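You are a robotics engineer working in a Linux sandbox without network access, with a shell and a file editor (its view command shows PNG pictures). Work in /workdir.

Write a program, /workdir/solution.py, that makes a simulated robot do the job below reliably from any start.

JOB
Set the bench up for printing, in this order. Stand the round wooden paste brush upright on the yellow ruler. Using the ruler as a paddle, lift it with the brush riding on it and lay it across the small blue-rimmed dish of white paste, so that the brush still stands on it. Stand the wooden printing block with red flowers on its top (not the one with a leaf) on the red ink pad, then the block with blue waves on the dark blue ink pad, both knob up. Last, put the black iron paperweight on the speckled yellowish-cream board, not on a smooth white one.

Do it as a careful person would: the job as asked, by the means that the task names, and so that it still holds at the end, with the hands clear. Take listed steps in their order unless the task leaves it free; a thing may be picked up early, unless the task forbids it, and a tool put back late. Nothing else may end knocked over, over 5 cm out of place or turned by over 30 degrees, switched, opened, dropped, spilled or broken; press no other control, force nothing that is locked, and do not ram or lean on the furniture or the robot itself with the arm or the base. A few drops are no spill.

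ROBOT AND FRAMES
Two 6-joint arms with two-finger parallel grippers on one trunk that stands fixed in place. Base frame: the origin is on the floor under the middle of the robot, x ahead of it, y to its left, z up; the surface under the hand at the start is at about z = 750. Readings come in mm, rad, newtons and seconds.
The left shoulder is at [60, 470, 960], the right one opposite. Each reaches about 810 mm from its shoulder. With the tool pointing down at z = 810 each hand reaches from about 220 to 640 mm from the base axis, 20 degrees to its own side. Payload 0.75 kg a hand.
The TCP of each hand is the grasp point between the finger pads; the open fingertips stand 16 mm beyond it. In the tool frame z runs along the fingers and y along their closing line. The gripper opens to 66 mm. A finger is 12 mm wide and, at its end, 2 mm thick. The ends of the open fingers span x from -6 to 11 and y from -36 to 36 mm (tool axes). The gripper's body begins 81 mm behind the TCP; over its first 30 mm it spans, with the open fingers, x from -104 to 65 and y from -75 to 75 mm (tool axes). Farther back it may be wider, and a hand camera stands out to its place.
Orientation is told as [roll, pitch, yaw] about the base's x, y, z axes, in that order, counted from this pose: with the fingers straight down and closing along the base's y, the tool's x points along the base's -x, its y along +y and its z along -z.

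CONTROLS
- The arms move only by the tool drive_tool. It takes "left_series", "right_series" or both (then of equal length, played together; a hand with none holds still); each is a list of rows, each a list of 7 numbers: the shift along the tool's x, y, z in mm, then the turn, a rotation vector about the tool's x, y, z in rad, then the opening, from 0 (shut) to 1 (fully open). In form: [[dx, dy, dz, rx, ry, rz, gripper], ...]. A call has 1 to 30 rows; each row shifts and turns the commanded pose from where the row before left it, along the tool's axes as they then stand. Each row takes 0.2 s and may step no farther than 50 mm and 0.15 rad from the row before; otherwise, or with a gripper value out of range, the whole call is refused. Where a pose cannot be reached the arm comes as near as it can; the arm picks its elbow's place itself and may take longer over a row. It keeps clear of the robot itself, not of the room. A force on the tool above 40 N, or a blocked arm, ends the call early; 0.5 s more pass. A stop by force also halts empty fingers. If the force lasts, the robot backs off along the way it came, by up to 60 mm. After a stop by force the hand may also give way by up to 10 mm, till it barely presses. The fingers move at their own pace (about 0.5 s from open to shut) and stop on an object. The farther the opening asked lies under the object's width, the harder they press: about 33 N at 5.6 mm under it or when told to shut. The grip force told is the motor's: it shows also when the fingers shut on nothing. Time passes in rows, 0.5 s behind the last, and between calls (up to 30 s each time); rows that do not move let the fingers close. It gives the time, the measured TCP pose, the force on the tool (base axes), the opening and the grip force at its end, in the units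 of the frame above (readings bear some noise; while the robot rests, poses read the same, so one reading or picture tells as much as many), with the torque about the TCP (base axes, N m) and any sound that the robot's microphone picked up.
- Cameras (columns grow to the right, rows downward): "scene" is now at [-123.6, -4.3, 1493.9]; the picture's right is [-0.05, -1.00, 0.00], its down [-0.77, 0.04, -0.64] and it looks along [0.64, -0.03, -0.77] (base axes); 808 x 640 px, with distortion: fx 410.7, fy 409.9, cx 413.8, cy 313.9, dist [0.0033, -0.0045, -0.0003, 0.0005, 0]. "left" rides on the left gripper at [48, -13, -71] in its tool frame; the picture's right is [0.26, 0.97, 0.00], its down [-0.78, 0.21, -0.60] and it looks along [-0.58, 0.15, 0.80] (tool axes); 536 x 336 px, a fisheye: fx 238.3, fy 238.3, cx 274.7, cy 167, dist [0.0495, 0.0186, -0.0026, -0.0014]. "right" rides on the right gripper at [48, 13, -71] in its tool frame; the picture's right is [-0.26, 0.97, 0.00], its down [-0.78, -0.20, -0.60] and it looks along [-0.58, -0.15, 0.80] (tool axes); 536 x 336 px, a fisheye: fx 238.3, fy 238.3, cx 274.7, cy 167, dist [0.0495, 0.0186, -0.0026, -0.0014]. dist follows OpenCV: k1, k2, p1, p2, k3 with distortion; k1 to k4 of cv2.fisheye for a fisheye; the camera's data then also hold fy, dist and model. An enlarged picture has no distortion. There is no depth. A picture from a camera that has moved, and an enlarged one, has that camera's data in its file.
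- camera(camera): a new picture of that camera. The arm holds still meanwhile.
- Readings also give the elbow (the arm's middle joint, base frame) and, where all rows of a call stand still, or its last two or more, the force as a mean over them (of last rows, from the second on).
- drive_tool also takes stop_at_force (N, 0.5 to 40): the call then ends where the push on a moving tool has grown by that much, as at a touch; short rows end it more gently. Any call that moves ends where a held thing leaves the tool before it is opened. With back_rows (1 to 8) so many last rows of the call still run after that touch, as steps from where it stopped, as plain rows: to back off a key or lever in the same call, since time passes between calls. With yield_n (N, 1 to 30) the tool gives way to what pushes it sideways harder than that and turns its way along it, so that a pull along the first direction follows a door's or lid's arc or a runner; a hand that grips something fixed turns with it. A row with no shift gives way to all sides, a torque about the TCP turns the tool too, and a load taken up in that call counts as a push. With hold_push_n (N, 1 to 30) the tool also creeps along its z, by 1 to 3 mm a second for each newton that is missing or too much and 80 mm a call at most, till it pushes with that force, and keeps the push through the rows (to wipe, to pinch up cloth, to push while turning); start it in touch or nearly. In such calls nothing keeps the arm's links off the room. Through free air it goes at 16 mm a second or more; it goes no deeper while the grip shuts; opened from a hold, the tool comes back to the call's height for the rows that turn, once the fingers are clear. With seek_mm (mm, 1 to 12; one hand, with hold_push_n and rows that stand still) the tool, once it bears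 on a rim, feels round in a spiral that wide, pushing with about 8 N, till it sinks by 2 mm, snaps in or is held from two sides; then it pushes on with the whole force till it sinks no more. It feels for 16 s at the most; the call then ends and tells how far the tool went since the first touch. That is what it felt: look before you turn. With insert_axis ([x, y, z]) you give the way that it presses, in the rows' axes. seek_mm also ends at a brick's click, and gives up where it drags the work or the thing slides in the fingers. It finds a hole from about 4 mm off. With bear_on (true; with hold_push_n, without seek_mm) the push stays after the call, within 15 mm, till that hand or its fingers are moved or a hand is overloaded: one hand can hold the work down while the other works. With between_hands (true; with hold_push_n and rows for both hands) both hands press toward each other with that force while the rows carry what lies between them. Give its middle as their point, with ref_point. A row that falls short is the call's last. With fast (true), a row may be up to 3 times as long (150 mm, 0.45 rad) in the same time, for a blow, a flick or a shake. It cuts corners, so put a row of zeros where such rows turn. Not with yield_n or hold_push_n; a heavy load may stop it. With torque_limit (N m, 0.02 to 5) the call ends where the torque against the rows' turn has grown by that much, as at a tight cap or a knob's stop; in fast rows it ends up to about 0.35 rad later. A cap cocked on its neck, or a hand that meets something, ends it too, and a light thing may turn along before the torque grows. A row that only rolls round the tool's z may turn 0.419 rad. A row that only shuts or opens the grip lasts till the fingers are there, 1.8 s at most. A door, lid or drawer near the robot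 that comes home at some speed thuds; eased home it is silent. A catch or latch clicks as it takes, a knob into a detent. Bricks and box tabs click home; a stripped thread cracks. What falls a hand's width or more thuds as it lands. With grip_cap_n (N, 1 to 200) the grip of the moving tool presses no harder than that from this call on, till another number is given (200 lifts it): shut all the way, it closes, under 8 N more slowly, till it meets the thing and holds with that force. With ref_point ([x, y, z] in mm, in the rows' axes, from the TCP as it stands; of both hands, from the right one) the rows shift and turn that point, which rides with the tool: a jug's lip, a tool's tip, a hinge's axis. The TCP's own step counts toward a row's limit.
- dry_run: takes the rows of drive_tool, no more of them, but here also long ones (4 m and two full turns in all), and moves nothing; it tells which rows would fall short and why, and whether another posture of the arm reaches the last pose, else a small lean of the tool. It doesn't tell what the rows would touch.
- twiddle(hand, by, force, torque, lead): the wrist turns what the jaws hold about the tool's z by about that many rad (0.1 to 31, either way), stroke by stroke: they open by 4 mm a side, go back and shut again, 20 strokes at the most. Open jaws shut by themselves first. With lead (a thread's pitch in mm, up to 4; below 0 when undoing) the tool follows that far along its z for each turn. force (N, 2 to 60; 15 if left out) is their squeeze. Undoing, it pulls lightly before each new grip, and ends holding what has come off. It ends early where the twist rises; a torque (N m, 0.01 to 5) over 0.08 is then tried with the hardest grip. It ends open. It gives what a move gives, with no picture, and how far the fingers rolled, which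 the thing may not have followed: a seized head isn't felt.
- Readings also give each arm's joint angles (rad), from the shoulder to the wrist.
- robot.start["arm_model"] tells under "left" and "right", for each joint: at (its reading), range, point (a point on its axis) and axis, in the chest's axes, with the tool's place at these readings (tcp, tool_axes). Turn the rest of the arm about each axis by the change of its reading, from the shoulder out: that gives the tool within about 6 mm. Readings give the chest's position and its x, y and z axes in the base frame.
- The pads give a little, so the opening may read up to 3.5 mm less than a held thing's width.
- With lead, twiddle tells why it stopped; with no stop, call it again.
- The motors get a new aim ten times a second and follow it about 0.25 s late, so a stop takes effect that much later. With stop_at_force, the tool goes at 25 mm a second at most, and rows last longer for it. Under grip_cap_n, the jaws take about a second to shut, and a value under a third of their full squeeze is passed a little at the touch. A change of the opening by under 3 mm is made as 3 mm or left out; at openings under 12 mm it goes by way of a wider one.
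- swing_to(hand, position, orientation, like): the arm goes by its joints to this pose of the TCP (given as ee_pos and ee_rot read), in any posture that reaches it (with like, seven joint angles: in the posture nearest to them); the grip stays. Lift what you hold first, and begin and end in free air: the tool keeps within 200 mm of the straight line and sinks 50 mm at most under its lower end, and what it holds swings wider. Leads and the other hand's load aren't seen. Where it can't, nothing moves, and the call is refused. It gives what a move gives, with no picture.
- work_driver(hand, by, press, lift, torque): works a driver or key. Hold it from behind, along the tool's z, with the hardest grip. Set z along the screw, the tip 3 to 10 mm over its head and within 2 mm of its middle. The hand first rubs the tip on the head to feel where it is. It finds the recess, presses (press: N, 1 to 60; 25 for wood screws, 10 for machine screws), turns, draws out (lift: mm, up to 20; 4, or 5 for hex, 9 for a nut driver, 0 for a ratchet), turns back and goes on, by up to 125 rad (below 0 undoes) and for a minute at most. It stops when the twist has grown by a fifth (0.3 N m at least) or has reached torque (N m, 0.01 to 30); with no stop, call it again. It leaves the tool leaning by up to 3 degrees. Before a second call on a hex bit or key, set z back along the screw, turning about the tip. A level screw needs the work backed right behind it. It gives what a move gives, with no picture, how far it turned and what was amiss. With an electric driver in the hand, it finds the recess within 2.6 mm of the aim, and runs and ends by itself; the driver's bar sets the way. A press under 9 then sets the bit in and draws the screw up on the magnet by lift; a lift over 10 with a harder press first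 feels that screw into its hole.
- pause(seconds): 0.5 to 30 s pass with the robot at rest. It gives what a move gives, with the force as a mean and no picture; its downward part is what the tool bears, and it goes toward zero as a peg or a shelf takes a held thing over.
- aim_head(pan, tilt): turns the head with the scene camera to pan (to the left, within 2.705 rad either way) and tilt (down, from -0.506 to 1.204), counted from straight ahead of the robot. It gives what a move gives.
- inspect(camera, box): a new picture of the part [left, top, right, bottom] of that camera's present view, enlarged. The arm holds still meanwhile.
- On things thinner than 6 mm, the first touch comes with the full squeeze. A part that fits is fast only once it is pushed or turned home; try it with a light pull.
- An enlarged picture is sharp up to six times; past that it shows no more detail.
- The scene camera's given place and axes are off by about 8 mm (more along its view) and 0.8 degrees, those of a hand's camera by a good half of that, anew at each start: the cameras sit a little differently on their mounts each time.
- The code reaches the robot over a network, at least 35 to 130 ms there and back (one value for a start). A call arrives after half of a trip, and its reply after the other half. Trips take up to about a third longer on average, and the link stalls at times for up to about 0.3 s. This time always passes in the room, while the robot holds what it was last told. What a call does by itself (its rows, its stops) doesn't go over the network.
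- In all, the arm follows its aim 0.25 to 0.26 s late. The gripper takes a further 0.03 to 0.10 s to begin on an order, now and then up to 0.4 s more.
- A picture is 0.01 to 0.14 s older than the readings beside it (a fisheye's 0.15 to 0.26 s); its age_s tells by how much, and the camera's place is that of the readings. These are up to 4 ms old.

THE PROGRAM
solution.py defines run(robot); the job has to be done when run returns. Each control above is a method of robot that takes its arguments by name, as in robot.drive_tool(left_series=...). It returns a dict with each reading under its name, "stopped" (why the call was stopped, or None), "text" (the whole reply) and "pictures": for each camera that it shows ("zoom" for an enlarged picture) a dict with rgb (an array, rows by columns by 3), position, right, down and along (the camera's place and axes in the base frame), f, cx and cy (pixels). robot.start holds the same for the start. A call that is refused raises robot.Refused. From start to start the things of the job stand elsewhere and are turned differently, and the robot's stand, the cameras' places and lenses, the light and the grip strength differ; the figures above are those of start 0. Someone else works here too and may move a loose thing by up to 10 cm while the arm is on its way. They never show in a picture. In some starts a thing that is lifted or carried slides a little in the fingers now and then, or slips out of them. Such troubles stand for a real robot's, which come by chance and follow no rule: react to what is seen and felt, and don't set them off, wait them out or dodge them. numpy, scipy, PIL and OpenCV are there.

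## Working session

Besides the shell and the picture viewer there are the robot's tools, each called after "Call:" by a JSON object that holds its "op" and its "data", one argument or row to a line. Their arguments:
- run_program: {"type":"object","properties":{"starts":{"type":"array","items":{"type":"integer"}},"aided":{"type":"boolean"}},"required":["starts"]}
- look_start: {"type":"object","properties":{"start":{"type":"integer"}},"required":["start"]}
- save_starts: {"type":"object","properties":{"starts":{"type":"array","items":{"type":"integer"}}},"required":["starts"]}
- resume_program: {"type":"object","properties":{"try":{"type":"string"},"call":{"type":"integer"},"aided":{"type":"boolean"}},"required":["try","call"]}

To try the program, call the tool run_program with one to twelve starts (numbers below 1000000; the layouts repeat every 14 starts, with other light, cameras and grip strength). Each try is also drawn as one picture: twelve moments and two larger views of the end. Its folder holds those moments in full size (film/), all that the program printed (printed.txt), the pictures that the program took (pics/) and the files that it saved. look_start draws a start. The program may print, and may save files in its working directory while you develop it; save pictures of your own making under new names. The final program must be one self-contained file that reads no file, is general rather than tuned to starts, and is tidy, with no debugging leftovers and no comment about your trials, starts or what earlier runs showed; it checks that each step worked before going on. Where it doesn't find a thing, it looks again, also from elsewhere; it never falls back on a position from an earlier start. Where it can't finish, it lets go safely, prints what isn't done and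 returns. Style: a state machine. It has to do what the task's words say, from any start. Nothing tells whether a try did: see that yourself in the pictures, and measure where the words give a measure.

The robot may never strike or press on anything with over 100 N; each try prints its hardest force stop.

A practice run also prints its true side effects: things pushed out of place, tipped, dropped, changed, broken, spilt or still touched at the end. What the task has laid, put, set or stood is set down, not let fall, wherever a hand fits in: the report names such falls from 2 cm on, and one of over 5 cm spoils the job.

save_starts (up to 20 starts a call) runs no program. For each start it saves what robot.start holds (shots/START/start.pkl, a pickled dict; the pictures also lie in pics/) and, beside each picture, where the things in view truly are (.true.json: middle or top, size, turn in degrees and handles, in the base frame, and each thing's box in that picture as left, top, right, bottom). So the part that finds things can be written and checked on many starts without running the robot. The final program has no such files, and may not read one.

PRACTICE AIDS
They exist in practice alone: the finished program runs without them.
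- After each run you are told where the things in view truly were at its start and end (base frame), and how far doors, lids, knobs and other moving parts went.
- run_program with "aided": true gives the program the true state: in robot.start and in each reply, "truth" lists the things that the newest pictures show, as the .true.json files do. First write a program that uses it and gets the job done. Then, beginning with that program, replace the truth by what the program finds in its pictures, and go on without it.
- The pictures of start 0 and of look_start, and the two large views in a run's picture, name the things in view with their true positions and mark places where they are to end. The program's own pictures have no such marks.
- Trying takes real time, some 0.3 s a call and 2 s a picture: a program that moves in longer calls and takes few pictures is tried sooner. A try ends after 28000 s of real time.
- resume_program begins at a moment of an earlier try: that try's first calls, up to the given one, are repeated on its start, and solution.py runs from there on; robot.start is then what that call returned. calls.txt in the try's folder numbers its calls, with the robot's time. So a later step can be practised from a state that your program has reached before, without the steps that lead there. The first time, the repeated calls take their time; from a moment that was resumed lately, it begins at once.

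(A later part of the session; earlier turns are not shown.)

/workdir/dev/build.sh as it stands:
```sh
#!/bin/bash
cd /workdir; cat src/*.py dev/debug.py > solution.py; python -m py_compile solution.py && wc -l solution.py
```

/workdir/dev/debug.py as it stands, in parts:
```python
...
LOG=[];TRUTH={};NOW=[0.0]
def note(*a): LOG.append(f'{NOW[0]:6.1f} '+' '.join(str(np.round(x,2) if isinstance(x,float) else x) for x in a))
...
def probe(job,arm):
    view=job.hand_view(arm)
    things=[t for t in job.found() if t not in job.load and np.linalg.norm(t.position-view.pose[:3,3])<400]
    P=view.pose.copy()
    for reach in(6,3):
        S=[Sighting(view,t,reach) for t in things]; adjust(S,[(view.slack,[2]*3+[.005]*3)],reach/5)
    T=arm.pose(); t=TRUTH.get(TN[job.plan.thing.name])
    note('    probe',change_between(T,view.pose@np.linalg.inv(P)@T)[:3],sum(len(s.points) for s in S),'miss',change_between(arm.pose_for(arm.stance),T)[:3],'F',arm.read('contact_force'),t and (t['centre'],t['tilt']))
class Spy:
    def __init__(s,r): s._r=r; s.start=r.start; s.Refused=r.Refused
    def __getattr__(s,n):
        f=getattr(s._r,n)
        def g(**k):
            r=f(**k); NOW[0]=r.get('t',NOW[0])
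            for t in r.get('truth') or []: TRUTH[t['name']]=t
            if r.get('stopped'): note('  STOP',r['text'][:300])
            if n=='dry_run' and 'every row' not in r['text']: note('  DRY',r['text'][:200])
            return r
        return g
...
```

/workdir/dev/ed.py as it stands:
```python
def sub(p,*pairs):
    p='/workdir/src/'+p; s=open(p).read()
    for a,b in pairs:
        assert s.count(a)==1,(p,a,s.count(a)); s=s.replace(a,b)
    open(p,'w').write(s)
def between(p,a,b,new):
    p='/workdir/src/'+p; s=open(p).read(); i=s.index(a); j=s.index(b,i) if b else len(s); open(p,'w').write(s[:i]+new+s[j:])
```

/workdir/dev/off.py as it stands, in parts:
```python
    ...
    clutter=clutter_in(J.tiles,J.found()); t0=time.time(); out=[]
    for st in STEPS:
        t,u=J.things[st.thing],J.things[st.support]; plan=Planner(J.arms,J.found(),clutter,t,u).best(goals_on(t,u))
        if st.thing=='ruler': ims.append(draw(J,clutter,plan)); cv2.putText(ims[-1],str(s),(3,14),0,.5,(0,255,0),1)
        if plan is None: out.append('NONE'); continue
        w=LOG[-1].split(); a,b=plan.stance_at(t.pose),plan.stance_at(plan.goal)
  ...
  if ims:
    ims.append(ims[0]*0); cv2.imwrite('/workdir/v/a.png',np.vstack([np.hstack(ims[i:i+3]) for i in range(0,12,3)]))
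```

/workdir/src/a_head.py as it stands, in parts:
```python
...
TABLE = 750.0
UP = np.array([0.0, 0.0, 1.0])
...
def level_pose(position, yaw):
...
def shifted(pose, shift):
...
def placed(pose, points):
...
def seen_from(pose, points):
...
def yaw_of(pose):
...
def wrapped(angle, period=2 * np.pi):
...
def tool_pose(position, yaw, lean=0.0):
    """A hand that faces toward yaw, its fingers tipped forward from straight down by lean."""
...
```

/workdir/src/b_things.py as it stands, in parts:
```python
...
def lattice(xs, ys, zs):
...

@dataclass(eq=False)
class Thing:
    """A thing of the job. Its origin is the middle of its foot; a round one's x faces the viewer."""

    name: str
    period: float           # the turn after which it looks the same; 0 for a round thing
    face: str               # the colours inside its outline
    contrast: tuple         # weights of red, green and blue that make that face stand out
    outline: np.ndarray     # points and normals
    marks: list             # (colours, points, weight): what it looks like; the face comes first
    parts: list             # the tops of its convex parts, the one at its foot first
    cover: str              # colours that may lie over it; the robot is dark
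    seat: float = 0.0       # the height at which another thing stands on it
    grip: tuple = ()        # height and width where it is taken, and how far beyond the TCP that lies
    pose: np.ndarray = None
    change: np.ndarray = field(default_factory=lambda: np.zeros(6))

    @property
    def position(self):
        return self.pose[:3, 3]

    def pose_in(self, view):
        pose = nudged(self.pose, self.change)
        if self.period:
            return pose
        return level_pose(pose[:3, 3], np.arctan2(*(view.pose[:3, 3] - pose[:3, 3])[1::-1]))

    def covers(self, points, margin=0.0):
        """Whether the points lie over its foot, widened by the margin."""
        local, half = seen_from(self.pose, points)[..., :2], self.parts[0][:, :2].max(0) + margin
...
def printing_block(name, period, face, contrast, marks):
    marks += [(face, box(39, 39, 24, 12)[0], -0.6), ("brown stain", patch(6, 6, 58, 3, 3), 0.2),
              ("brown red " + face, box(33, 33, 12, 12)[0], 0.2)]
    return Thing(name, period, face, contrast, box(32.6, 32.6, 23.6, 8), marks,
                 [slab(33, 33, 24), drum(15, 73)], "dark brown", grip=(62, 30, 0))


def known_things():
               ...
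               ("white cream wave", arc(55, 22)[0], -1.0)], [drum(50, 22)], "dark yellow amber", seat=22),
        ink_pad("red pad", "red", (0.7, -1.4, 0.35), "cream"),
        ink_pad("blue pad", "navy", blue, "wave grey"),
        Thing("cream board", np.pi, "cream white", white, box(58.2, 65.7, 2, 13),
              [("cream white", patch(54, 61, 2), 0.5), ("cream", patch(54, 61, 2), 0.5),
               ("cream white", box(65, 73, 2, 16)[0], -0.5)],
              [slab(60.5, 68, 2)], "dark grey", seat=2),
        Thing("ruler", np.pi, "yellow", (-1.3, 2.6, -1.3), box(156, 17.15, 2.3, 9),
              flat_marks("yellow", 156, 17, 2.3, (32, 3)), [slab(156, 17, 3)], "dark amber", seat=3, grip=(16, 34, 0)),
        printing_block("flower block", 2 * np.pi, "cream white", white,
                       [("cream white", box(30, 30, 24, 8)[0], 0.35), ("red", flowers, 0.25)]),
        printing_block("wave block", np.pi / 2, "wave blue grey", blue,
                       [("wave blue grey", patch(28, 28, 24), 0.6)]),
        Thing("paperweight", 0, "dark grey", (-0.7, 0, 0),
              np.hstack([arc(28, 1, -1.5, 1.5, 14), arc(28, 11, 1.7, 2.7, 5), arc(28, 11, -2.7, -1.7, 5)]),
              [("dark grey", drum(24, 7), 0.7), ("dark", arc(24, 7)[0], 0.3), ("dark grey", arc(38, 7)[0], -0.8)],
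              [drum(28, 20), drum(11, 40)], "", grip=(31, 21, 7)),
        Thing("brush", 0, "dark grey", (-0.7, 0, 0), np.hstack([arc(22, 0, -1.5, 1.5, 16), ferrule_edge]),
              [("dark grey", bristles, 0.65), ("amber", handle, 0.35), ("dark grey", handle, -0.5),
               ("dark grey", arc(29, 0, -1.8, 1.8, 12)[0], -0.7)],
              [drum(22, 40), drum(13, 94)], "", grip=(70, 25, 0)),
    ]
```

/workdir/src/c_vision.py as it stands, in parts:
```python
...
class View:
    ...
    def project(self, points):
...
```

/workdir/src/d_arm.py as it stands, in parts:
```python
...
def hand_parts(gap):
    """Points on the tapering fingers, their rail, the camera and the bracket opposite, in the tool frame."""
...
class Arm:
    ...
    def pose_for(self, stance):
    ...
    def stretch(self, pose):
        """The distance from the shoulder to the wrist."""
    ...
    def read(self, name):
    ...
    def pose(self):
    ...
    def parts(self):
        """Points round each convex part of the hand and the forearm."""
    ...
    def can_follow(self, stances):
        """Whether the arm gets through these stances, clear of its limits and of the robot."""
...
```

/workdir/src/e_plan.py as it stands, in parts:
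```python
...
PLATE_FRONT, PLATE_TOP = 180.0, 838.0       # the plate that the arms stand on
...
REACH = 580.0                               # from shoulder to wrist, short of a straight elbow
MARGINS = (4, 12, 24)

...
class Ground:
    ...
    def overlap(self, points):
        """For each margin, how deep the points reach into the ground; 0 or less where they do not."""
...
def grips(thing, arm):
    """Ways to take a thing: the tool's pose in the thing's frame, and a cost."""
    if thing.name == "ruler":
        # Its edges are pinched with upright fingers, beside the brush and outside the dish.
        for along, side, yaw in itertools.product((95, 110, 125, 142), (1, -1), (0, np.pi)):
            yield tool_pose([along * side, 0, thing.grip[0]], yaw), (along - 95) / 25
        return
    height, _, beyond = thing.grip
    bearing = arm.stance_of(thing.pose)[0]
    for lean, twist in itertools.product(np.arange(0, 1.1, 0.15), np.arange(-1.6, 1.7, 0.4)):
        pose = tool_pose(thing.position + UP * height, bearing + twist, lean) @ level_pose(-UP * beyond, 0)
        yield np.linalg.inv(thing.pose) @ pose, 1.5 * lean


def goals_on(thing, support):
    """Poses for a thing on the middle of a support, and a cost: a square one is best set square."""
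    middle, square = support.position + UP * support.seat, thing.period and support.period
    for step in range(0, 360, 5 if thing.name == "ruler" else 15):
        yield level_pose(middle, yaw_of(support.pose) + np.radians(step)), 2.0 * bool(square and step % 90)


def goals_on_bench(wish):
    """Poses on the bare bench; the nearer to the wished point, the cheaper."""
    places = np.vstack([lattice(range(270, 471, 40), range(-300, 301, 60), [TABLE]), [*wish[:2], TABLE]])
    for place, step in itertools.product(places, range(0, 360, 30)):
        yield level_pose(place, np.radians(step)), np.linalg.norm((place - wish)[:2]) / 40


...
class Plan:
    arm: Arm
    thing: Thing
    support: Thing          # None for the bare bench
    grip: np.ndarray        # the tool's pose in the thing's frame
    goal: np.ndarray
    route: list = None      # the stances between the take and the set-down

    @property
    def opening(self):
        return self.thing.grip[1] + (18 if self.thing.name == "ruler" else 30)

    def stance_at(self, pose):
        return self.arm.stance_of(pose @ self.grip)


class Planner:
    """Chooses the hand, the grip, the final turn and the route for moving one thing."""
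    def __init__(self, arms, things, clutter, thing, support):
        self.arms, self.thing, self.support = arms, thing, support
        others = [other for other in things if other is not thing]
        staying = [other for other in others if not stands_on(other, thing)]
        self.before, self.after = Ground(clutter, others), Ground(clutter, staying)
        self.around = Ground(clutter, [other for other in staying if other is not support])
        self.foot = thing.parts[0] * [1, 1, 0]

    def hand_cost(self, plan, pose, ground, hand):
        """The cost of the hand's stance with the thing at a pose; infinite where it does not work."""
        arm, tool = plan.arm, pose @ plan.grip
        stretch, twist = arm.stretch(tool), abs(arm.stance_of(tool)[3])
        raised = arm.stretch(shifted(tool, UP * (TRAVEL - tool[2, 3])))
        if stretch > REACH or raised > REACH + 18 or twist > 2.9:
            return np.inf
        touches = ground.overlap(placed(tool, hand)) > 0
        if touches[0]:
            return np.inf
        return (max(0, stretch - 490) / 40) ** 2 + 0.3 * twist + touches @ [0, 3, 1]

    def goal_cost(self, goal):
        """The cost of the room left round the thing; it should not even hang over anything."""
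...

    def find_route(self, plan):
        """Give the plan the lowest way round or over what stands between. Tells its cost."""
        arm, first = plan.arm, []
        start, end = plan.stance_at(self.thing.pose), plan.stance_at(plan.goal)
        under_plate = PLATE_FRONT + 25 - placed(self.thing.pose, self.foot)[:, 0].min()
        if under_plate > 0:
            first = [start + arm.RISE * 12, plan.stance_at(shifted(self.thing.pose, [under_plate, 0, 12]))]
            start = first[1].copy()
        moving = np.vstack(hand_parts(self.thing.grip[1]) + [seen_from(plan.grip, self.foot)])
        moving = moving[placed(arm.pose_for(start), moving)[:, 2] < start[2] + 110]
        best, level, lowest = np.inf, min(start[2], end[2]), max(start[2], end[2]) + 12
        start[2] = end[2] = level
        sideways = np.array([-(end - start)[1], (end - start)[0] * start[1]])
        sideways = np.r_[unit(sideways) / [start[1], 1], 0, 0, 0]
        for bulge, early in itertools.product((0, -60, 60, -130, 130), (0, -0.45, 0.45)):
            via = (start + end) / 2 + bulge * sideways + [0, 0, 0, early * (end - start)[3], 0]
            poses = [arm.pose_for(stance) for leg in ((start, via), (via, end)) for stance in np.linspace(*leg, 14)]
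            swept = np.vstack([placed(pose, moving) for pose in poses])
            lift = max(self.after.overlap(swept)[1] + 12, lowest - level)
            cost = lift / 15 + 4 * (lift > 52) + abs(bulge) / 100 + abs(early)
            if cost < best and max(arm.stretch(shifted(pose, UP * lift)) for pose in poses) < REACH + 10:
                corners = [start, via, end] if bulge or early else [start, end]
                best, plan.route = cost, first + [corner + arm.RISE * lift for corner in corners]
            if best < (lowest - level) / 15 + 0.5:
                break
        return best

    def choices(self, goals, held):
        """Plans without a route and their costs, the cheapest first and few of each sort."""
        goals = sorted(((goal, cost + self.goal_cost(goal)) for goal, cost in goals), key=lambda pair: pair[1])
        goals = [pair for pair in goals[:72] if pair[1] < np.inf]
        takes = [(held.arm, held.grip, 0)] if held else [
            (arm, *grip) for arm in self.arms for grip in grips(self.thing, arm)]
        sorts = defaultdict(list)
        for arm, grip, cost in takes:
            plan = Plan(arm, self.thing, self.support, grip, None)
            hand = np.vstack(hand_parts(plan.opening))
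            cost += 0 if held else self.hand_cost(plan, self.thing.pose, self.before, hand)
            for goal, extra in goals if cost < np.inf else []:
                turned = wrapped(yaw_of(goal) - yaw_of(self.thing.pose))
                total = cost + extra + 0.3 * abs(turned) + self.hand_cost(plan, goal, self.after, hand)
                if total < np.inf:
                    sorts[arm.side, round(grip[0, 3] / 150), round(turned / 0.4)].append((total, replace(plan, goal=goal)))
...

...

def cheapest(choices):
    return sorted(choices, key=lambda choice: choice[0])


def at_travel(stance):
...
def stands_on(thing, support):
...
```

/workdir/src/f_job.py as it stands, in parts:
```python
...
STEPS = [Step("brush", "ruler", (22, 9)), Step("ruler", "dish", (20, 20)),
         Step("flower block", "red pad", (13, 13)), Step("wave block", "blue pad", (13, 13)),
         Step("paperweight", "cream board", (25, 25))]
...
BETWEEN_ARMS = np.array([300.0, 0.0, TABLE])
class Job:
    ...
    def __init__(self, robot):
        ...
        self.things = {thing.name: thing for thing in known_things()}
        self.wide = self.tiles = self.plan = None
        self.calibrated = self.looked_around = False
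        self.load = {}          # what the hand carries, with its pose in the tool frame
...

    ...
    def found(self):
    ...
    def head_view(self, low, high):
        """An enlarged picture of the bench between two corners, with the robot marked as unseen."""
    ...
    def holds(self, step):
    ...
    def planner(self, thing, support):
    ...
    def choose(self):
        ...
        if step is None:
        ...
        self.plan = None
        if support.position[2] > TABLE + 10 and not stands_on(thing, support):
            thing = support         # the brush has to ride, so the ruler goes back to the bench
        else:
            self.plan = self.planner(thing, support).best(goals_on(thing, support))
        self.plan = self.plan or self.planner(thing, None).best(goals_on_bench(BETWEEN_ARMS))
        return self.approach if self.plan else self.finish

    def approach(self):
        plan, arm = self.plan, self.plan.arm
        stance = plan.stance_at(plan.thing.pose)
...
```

View /workdir/v/a.png

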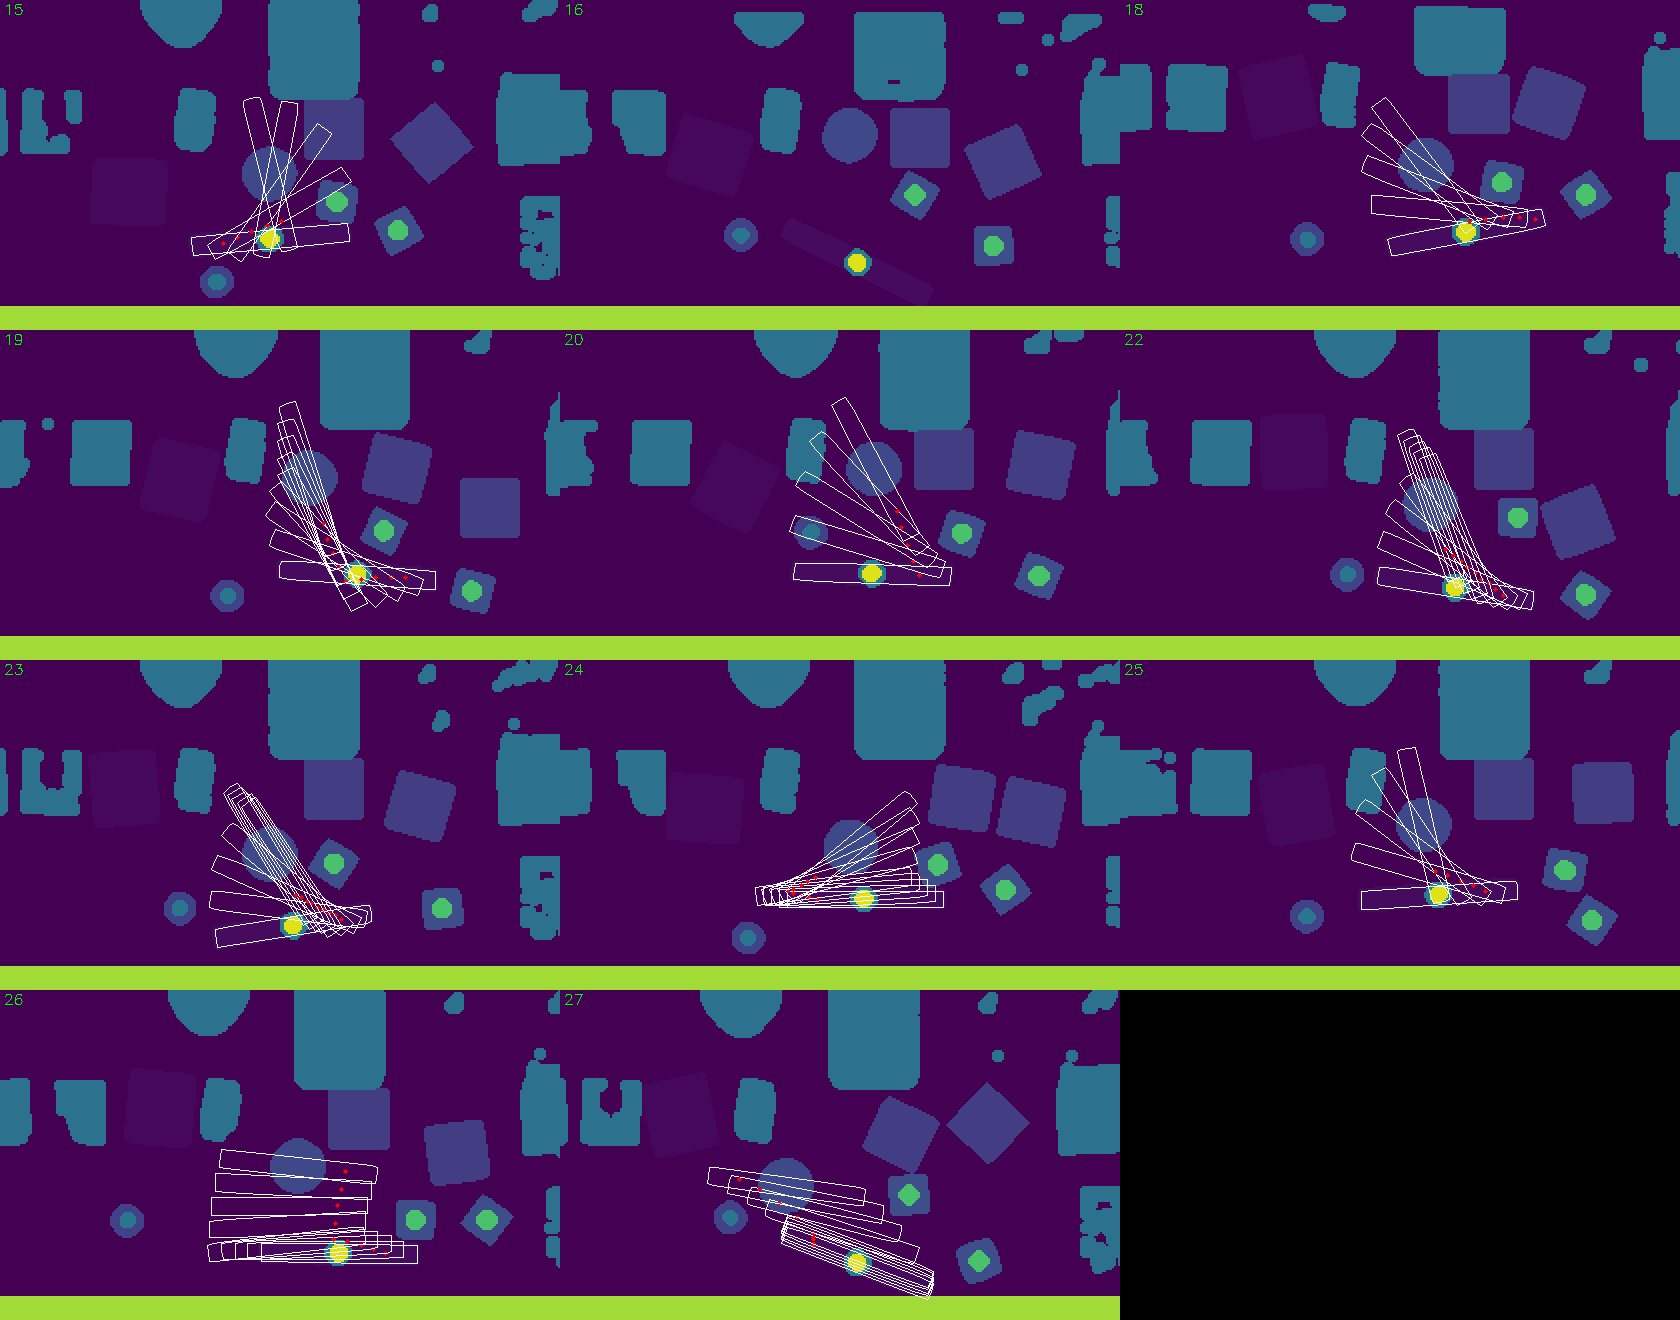

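```bash
cd /workdir/dev; python - <<'E'
from ed import *
between('e_plan.py','    def find_route','def cheapest','''    def find_route(self, plan):
        """Give the plan the lowest way round or over what stands between. Tells its cost."""
        arm, source, first = plan.arm, self.thing.pose, []
        under_plate = PLATE_FRONT + 25 - placed(source, self.foot)[:, 0].min()
        if under_plate > 0:
            first = [plan.stance_at(shifted(source, [out, 0, 12])) for out in (0, under_plate)]
            source = shifted(source, [under_plate, 0, 0])
        start, end = plan.stance_at(source), plan.stance_at(plan.goal)
        moving = np.vstack(hand_parts(self.thing.grip[1]) + [seen_from(plan.grip, self.foot)])
        moving = moving[placed(arm.pose_for(start), moving)[:, 2] < start[2] + 110]
        middle, turned = (source + plan.goal)[:3, 3] / 2, end[0] + end[3] - start[0] - start[3]
        vias = lattice(*[[0, -70, 70, -140, 140]] * 2, [0, -0.5, 0.5] if self.thing.name == "ruler" else [0])
        detours = np.linalg.norm(vias * [0.01, 0.01, 1], axis=1)
        best, lowest = np.inf, max(start[2], end[2]) + 12
        for detour, (x, y, early) in cheapest(zip(detours, vias)):
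            if detour + (lowest - start[2]) / 15 >= best:
                break
            via = plan.stance_at(level_pose(middle + [x, y, 0], yaw_of(source) + (0.5 + early) * turned))
            corners = np.array([start, via, end] if detour else [start, end])
            corners[:, 2] = TABLE
            poses = [arm.pose_for(stance) for leg in zip(corners, corners[1:]) for stance in np.linspace(*leg, 18)]
            swept = np.vstack([placed(shifted(pose, UP * (lowest - TABLE)), moving) for pose in poses])
            corners[:, 2] = lowest + max(0, self.after.overlap(swept)[1] + 12)
            lift = corners[0, 2] - start[2]
            cost = detour + lift / 15 + 4 * (lift > 52)
            if cost < best and all(arm.stretch(arm.pose_for(c)) < REACH + 10 and abs(c[3]) < TWIST for c in corners):
                best, plan.route = cost, first + list(corners)
        return best

    def takes(self):
        for arm in self.arms:
            for grip, cost in grips(self.thing, arm):
                yield cost, Plan(arm, self.thing, self.support, grip)

    def endings(self, plan, goals):
        """The plan with each goal that works, and the cost."""
        for cost, goal in goals:
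            cost += self.hand_cost(plan, goal, self.after)
            if cost < np.inf:
                yield cost, replace(plan, goal=goal)

    def free(self, goals):
        return [pair for pair in ((cost + self.goal_cost(goal), goal) for cost, goal in goals) if pair[0] < np.inf]

    def best(self, goals, held=None):
        """The cheapest plan that the arm can follow, or None. A plan under way keeps its grip."""
        goals, sorts = cheapest(self.free(goals))[:150], defaultdict(list)
        for cost, take in [(0, replace(held, support=self.support))] if held else self.takes():
            cost += 0 if held else self.hand_cost(take, self.thing.pose, self.before)
            for more, plan in self.endings(take, goals if cost < np.inf else []):
                turned = wrapped(yaw_of(plan.goal) - yaw_of(self.thing.pose))
                sort = plan.arm, round(plan.grip[0, 3] / 150), round(turned / 0.4)
                sorts[sort].append((cost + more + 0.3 * abs(turned), plan))
        varied = cheapest(choice for sort in sorts.values() for choice in cheapest(sort)[:2])[:30]
        for cost, plan in cheapest((cost + self.find_route(plan), plan) for cost, plan in varied):
            start, end = plan.stance_at(self.thing.pose), plan.stance_at(plan.goal)
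            before = [] if held else [at_travel(start), start]
            if cost < np.inf and plan.arm.can_follow(before + plan.route + [end, at_travel(end)]):
                note("  plan", plan.arm.side, round(cost, 1), start, end, "lift", round(plan.route[-1][2] - start[2]), len(plan.route), "stretch", round(plan.arm.stretch(plan.arm.pose_for(start))), round(plan.arm.stretch(plan.arm.pose_for(end))), "d", plan.grip[0, 3].round())
                return plan
        return None

    def stopovers(self):
        """Poses on the bench from which one hand can take the thing on to its support, and the cost."""
        goals = self.free(goals_on(self.thing, self.support))
        onward = cheapest((cost + more, plan) for cost, take in self.takes()
                          for more, plan in cheapest(self.endings(take, goals))[:1])[:12]
        for cost, stop in self.free(goals_on_bench(self.thing.position)) if onward else []:
            yield cost / 3 + min(more + self.hand_cost(plan, stop, self.before) for more, plan in onward), stop


''')
sub('e_plan.py',
('yield tool_pose([along * side, 0, thing.grip[0]], yaw), (along - 95) / 25','yield tool_pose([along * side, 0, thing.grip[0]], yaw), (along - 95) / 25'),
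('yield level_pose(middle, yaw_of(support.pose) + np.radians(step)), 2.0 * bool(square and step % 90)','yield 2.0 * bool(square and step % 90), level_pose(middle, yaw_of(support.pose) + np.radians(step))'),
('yield level_pose(place, np.radians(step)), np.linalg.norm((place - wish)[:2]) / 40','yield np.linalg.norm((place - wish)[:2]) / 40, level_pose(place, np.radians(step))'),
('    goal: np.ndarray\n','    goal: np.ndarray = None\n'),
('''    @property
    def opening(self):
        return self.thing.grip[1] + (18 if self.thing.name == "ruler" else 30)

''',''),
('def hand_cost(self, plan, pose, ground, hand):','def hand_cost(self, plan, pose, ground):'),
('placed(tool, hand)','placed(tool, self.hand)'),
('twist > 2.9','twist > TWIST'),
('MARGINS = ','TWIST = 2.9\nMARGINS = '),
('        self.foot = thing.parts[0] * [1, 1, 0]\n','        self.foot, self.hand = thing.parts[0] * [1, 1, 0], np.vstack(hand_parts(thing.grip.opening))\n'),
('''    height, _, beyond = thing.grip
''',''),
('UP * height, bearing + twist, lean) @ level_pose(-UP * beyond, 0)','UP * thing.grip.height, bearing + twist, lean)\n        pose = pose @ level_pose(-UP * thing.grip.beyond, 0)'),
('thing.grip[0]','thing.grip.height'),('self.thing.grip[1]','self.thing.grip.width'))
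sub('b_things.py',
('''@dataclass(eq=False)
class Thing:''','''@dataclass
class Grip:
    height: float
    width: float
    opening: float
    beyond: float = 0.0     # how far beyond the TCP the pads meet the thing


@dataclass(eq=False)
class Thing:'''),
('grip: tuple = ()        # height and width where it is taken, and how far beyond the TCP that lies','grip: Grip = None'),
('grip=(62, 30, 0)','grip=Grip(62, 30, 56)'),('grip=(16, 34, 0)','grip=Grip(16, 34, 48)'),('grip=(31, 21, 7)','grip=Grip(31, 21, 48, 7)'),('grip=(70, 25, 0)','grip=Grip(70, 25, 52)'))
s=open('../src/f_job.py').read().replace('plan.opening','plan.thing.grip.opening').replace('thing.grip[1]','thing.grip.width'); open('../src/f_job.py','w').write(s)
between('f_job.py','        self.plan = None\n        if support.position[2]','    def approach','''        if support.position[2] > TABLE + 10 and not stands_on(thing, support):
            # The brush has to ride, so the ruler goes back to the bench.
            self.plan = self.planner(support, None).best(goals_on_bench(BETWEEN_ARMS))
        else:
            direct = self.planner(thing, support)
            self.plan = direct.best(goals_on(thing, support)) or self.planner(thing, None).best(direct.stopovers())
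        return self.approach if self.plan else self.finish

''')
E
python - <<'E'
s=open('off.py').read()
s=s.replace('''    for st in STEPS:
        t,u=J.things[st.thing],J.things[st.support]; plan=Planner(J.arms,J.found(),clutter,t,u).best(goals_on(t,u))
        if st.thing=='ruler': ims''','''    for _ in range(7):
        st=next((st for st in STEPS if not J.holds(st)),None)
        if st is None: break
        t,u=J.things[st.thing],J.things[st.support]; d=Planner(J.arms,J.found(),clutter,t,u); plan=d.best(goals_on(t,u)) or Planner(J.arms,J.found(),clutter,t,None).best(d.stopovers())
        if st.thing=='ruler' and s in(15,16): ims''').replace("out.append('NONE'); continue","out.append('NONE'); break").replace("ims.append(ims[0]*0); cv2.imwrite('/workdir/v/a.png',np.vstack([np.hstack(ims[i:i+3]) for i in range(0,12,3)]))","cv2.imwrite('/workdir/v/a.png',np.hstack(ims))")
open('off.py','w').write(s)
s=open('debug.py').read()
s=s.replace("class Spy:",'''def overlay(job,arm,name):
    p=arm.pose()[:3,3]; v=job.head_view(p[:2]-[60,130],p[:2]+[260,130]); im=(255*(v.rgb/255)**.55).astype(np.uint8)
    for part in arm.parts()[:5]:
        for q in v.project(part): cv2.circle(im,tuple(np.round(q).astype(int).tolist()),1,(0,255,0),-1)
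    cv2.imwrite(f'ov_{NOW[0]:04.0f}.png',im[...,::-1])
class Spy:''').replace("    T=arm.pose(); t=","    if OVERLAY: overlay(job,arm,'')\n    T=arm.pose(); t=").replace("LOG=[];","OVERLAY=True;LOG=[];")
open('debug.py','w').write(s)
E
python off.py; ./build.sh
```

```text
15 2 l c1.3 l0.15 h15 s496 | l c10.2 l0.00 h50 s561 d95.0 tw-0.5,1.3 | r c2.2 l0.00 h30 s486 | r c3.1 l0.60 h30 s489 | l c1.5 l0.00 h14 s395
16 5 l c1.5 l0.30 h15 s494 | l c5.9 l0.00 h12 s493 d-95.0 tw-1.0,-0.5 | r c8.2 l0.00 h36 s548 d110.0 tw0.6,-0.5 | r c2.3 l0.00 h30 s443 | r c2.9 l0.30 h30 s502 | l c1.0 l0.00 h14 s477
18 4 r c4.5 l0.75 h15 s529 | r c5.5 l0.00 h36 s500 d95.0 tw-2.4,-0.2 | r c3.0 l0.30 h30 s505 | r c3.2 l0.60 h30 s504 | l c1.8 l0.45 h14 s500
19 3 r c1.8 l0.45 h15 s491 | r c3.8 l0.00 h34 s515 d-95.0 tw0.8,-0.4 | r c2.2 l0.00 h30 s391 | r c2.4 l0.15 h30 s494 | l c1.3 l0.15 h14 s486
20 2 r c1.2 l0.00 h15 s506 | r c4.5 l0.00 h52 s518 d-95.0 tw0.6,-0.3 | r c2.2 l0.00 h30 s477 | r c2.7 l0.30 h30 s491 | l c1.3 l0.15 h14 s501
22 3 l c2.6 l0.60 h15 s513 | r c3.4 l0.00 h34 s481 d-95.0 tw0.5,-0.6 | r c2.3 l0.00 h30 s377 | r c2.5 l0.30 h30 s491 | l c1.6 l0.30 h14 s499
23 4 l c2.3 l0.30 h15 s485 | r c3.9 l0.00 h34 s515 d95.0 tw0.7,-0.5 | r c2.2 l0.00 h30 s488 | r c3.3 l0.60 h30 s496 | l c1.3 l0.00 h14 s508
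24 2 l c2.5 l0.45 h15 s497 | l c4.3 l0.00 h36 s520 d-95.0 tw-0.5,0.1 | r c2.4 l0.00 h30 s448 | r c2.4 l0.15 h30 s489 | l c1.2 l0.00 h14 s486
25 1 l c2.3 l0.60 h15 s499 | r c4.1 l0.00 h34 s510 d-95.0 tw0.8,-0.7 | r c3.1 l0.00 h30 s482 | r c2.5 l0.30 h30 s491 | l c1.3 l0.15 h14 s491
26 3 l c3.1 l0.75 h15 s493 | r c5.8 l0.00 h50 s495 d95.0 tw-2.7,-0.4 | r c2.4 l0.00 h30 s434 | r c2.9 l0.45 h30 s492 | l c1.7 l0.30 h14 s493
27 3 l c2.9 l0.30 h34 s487 | l c3.0 l0.00 h36 s476 d-95.0 tw-0.9,-1.1 | r c2.6 l0.00 h30 s506 | r c2.9 l0.45 h30 s490 | l c2.3 l0.15 h14 s481
1324 solution.py
```

Call:
{"op": "run_program", "data": {
  "starts": [15,16],
  "aided": true
}}

```text
start 15: the program ran to its end; ended at 498 s after 344 calls; force stops 0; side effects: none; picture: runs/010_start15/film.png
truly, at the start (base frame, mm): round paste brush middle [422.0, 121.0, 797.0], turned 146.0 degrees; ruler middle [320.0, 18.0, 751.0], turned 95.0 degrees; dish of rice paste middle [450.0, 19.0, 761.0], turned -81.0 degrees; plum printing block middle [337.0, -239.0, 786.0], turned -152.0 degrees; red pigment pad middle [512.0, -306.0, 759.0], turned -140.0 degrees; wave printing block middle [394.0, -116.0, 786.0], turned -99.0 degrees; indigo pigment pad middle [540.0, -110.0, 759.0], turned -90.0 degrees; iron paperweight middle [234.0, 124.0, 770.0], turned -34.0 degrees; rough cream art board middle [415.0, 300.0, 751.0], turned 178.0 degrees; sponge middle [550.0, 165.0, 766.0]; kitchen scale tare button middle [624.0, -125.0, 769.0], slid to -0.0 (shut 0.0, open 2.0); rinsing bowl middle [730.0, 180.0, 784.0], turned -90.0 degrees; blank art board middle [560.0, 460.0, 751.0], turned -92.0 degrees
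truly, at the end (base frame, mm): round paste brush middle [447.0, 18.0, 822.0], turned -125.0 degrees; ruler middle [446.0, 18.0, 773.0], turned -165.0 degrees; dish of rice paste middle [450.0, 19.0, 761.0], turned -81.0 degrees; plum printing block middle [512.0, -307.0, 804.0], turned -140.0 degrees; red pigment pad middle [512.0, -306.0, 759.0], turned -140.0 degrees; wave printing block middle [540.0, -110.0, 804.0], turned -90.0 degrees; indigo pigment pad middle [540.0, -110.0, 759.0], turned -90.0 degrees; iron paperweight middle [234.0, 124.0, 770.0], turned -34.0 degrees; rough cream art board middle [415.0, 300.0, 751.0], turned 178.0 degrees; pink cards in an open sleeve middle [320.0, -550.0, 751.0], turned -90.0 degrees; blue wave gift box lid middle [540.0, -540.0, 779.0], turned -88.0 degrees; blue wave gift box middle [540.0, -540.0, 770.0], turned -88.0 degrees; blank art board middle [560.0, 610.0, 751.0], turned -87.0 degrees; blank art board middle [560.0, 460.0, 751.0], turned -92.0 degrees; wave paper offcut middle [540.0, 725.0, 750.0], turned -6.0 degrees; cream pulp coaster middle [540.0, 820.0, 751.0], turned -85.0 degrees
truly, parts that move: kitchen scale tare button slides from 0 (shut) to 2 (open) mm: -0 at the start, -0 to -0 on the way, -0 at the end; middle bench drawer slides from 0 (shut) to 360 (open) mm: 0 at the start, 0 to 0 on the way, 0 at the end; right bench drawer slides from 0 (shut) to 360 (open) mm: 0 at the start, 0 to 0 on the way, 0 at the end; sealer arm turns from -28 (shut) to 0 (open) degrees: -28 at the start, -28 to -28 on the way, -28 at the end; sealer timer dial turns from -60 (shut) to 60 (open) degrees: -60 at the start, -60 to -60 on the way, -60 at the end
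363 In state approach: a thing is not where it was
388 In state approach: a thing is not where it was
412 In state approach: a thing is not where it was
437 In state approach: a thing is not where it was
462 In state approach: a thing is not where it was
487 In state approach: a thing is not where it was
497 Not done: the paperweight on the cream board.

start 16: the program ran to its end; ended at 511 s after 356 calls; force stops 0; side effects: none; picture: runs/010_start16/film.png
truly, at the start (base frame, mm): round paste brush middle [403.0, 55.0, 797.0], turned 14.0 degrees; ruler middle [273.0, -37.0, 751.0], turned -116.0 degrees; dish of rice paste middle [527.0, -22.0, 761.0], turned 171.0 degrees; plum printing block middle [307.0, -309.0, 786.0], turned 2.0 degrees; red pigment pad middle [474.0, -328.0, 759.0], turned 114.0 degrees; wave printing block middle [408.0, -152.0, 786.0], turned -32.0 degrees; indigo pigment pad middle [521.0, -162.0, 759.0], turned 0.0 degrees; iron paperweight middle [327.0, 196.0, 770.0], turned -156.0 degrees; rough cream art board middle [487.0, 259.0, 751.0], turned 163.0 degrees; sponge middle [550.0, 115.0, 766.0]; kitchen scale tare button middle [624.0, -175.0, 769.0], slid to -0.0 (shut 0.0, open 2.0); rinsing bowl middle [730.0, 130.0, 784.0], turned -90.0 degrees; blank art board middle [560.0, 410.0, 751.0], turned -92.0 degrees; kitchen scale middle [710.0, -120.0, 759.0], turned -90.0 degrees; blue wave gift box lid middle [540.0, -590.0, 779.0], turned -88.0 degrees; pink cards in an open sleeve middle [320.0, -600.0, 751.0], turned -90.0 degrees
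truly, at the end (base frame, mm): round paste brush middle [530.0, -24.0, 822.0], turned -41.0 degrees; ruler middle [533.0, -22.0, 773.0], turned -160.0 degrees; dish of rice paste middle [527.0, -22.0, 761.0], turned 171.0 degrees; plum printing block middle [473.0, -328.0, 804.0], turned 24.0 degrees; red pigment pad middle [474.0, -328.0, 759.0], turned 114.0 degrees; wave printing block middle [408.0, -152.0, 786.0], turned -32.0 degrees; indigo pigment pad middle [521.0, -162.0, 759.0], turned 0.0 degrees; iron paperweight middle [327.0, 196.0, 770.0], turned -156.0 degrees; rough cream art board middle [487.0, 259.0, 751.0], turned 163.0 degrees; pink cards in an open sleeve middle [320.0, -600.0, 751.0], turned -90.0 degrees; blue wave gift box lid middle [540.0, -590.0, 779.0], turned -88.0 degrees; blue wave gift box middle [540.0, -590.0, 770.0], turned -88.0 degrees; blank art board middle [560.0, 560.0, 751.0], turned -87.0 degrees; wave paper offcut middle [540.0, 675.0, 750.0], turned -6.0 degrees; blank art board middle [560.0, 410.0, 751.0], turned -92.0 degrees; cream pulp coaster middle [540.0, 770.0, 751.0], turned -85.0 degrees
truly, parts that move: kitchen scale tare button slides from 0 (shut) to 2 (open) mm: -0 at the start, -0 to -0 on the way, -0 at the end; middle bench drawer slides from 0 (shut) to 360 (open) mm: 0 at the start, 0 to 0 on the way, 0 at the end; right bench drawer slides from 0 (shut) to 360 (open) mm: 0 at the start, 0 to 0 on the way, 0 at the end; sealer timer dial turns from -60 (shut) to 60 (open) degrees: -60 at the start, -60 to -60 on the way, -60 at the end; sealer arm turns from -28 (shut) to 0 (open) degrees: -28 at the start, -28 to -28 on the way, -28 at the end
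378 In state approach: a thing is not where it was
403 In state approach: a thing is not where it was
427 In state approach: a thing is not where it was
451 In state approach: a thing is not where it was
476 In state approach: a thing is not where it was
501 In state approach: a thing is not where it was
511 Not done: the wave block on the blue pad; the paperweight on the cream board.
```

```bash
cd /workdir; ls; ls runs; wc -l src/*.py dev/debug.py
```

```text
__pycache__
dev
pics
runs
shots
solution.py
src
start0
v
002_start0
003_start0
003_start3
003_start7
004_start0
004_start3
005_start0
006_start1
007_start15
007_start16
007_start18
007_start19
007_start20
007_start22
007_start23
007_start24
007_start25
007_start26
007_start27
008_start15
009_start15
009_start16
010_start15
010_start16
   92 src/a_head.py
  148 src/b_things.py
  271 src/c_vision.py
  235 src/d_arm.py
  207 src/e_plan.py
  330 src/f_job.py
   41 dev/debug.py
 1324 total
```

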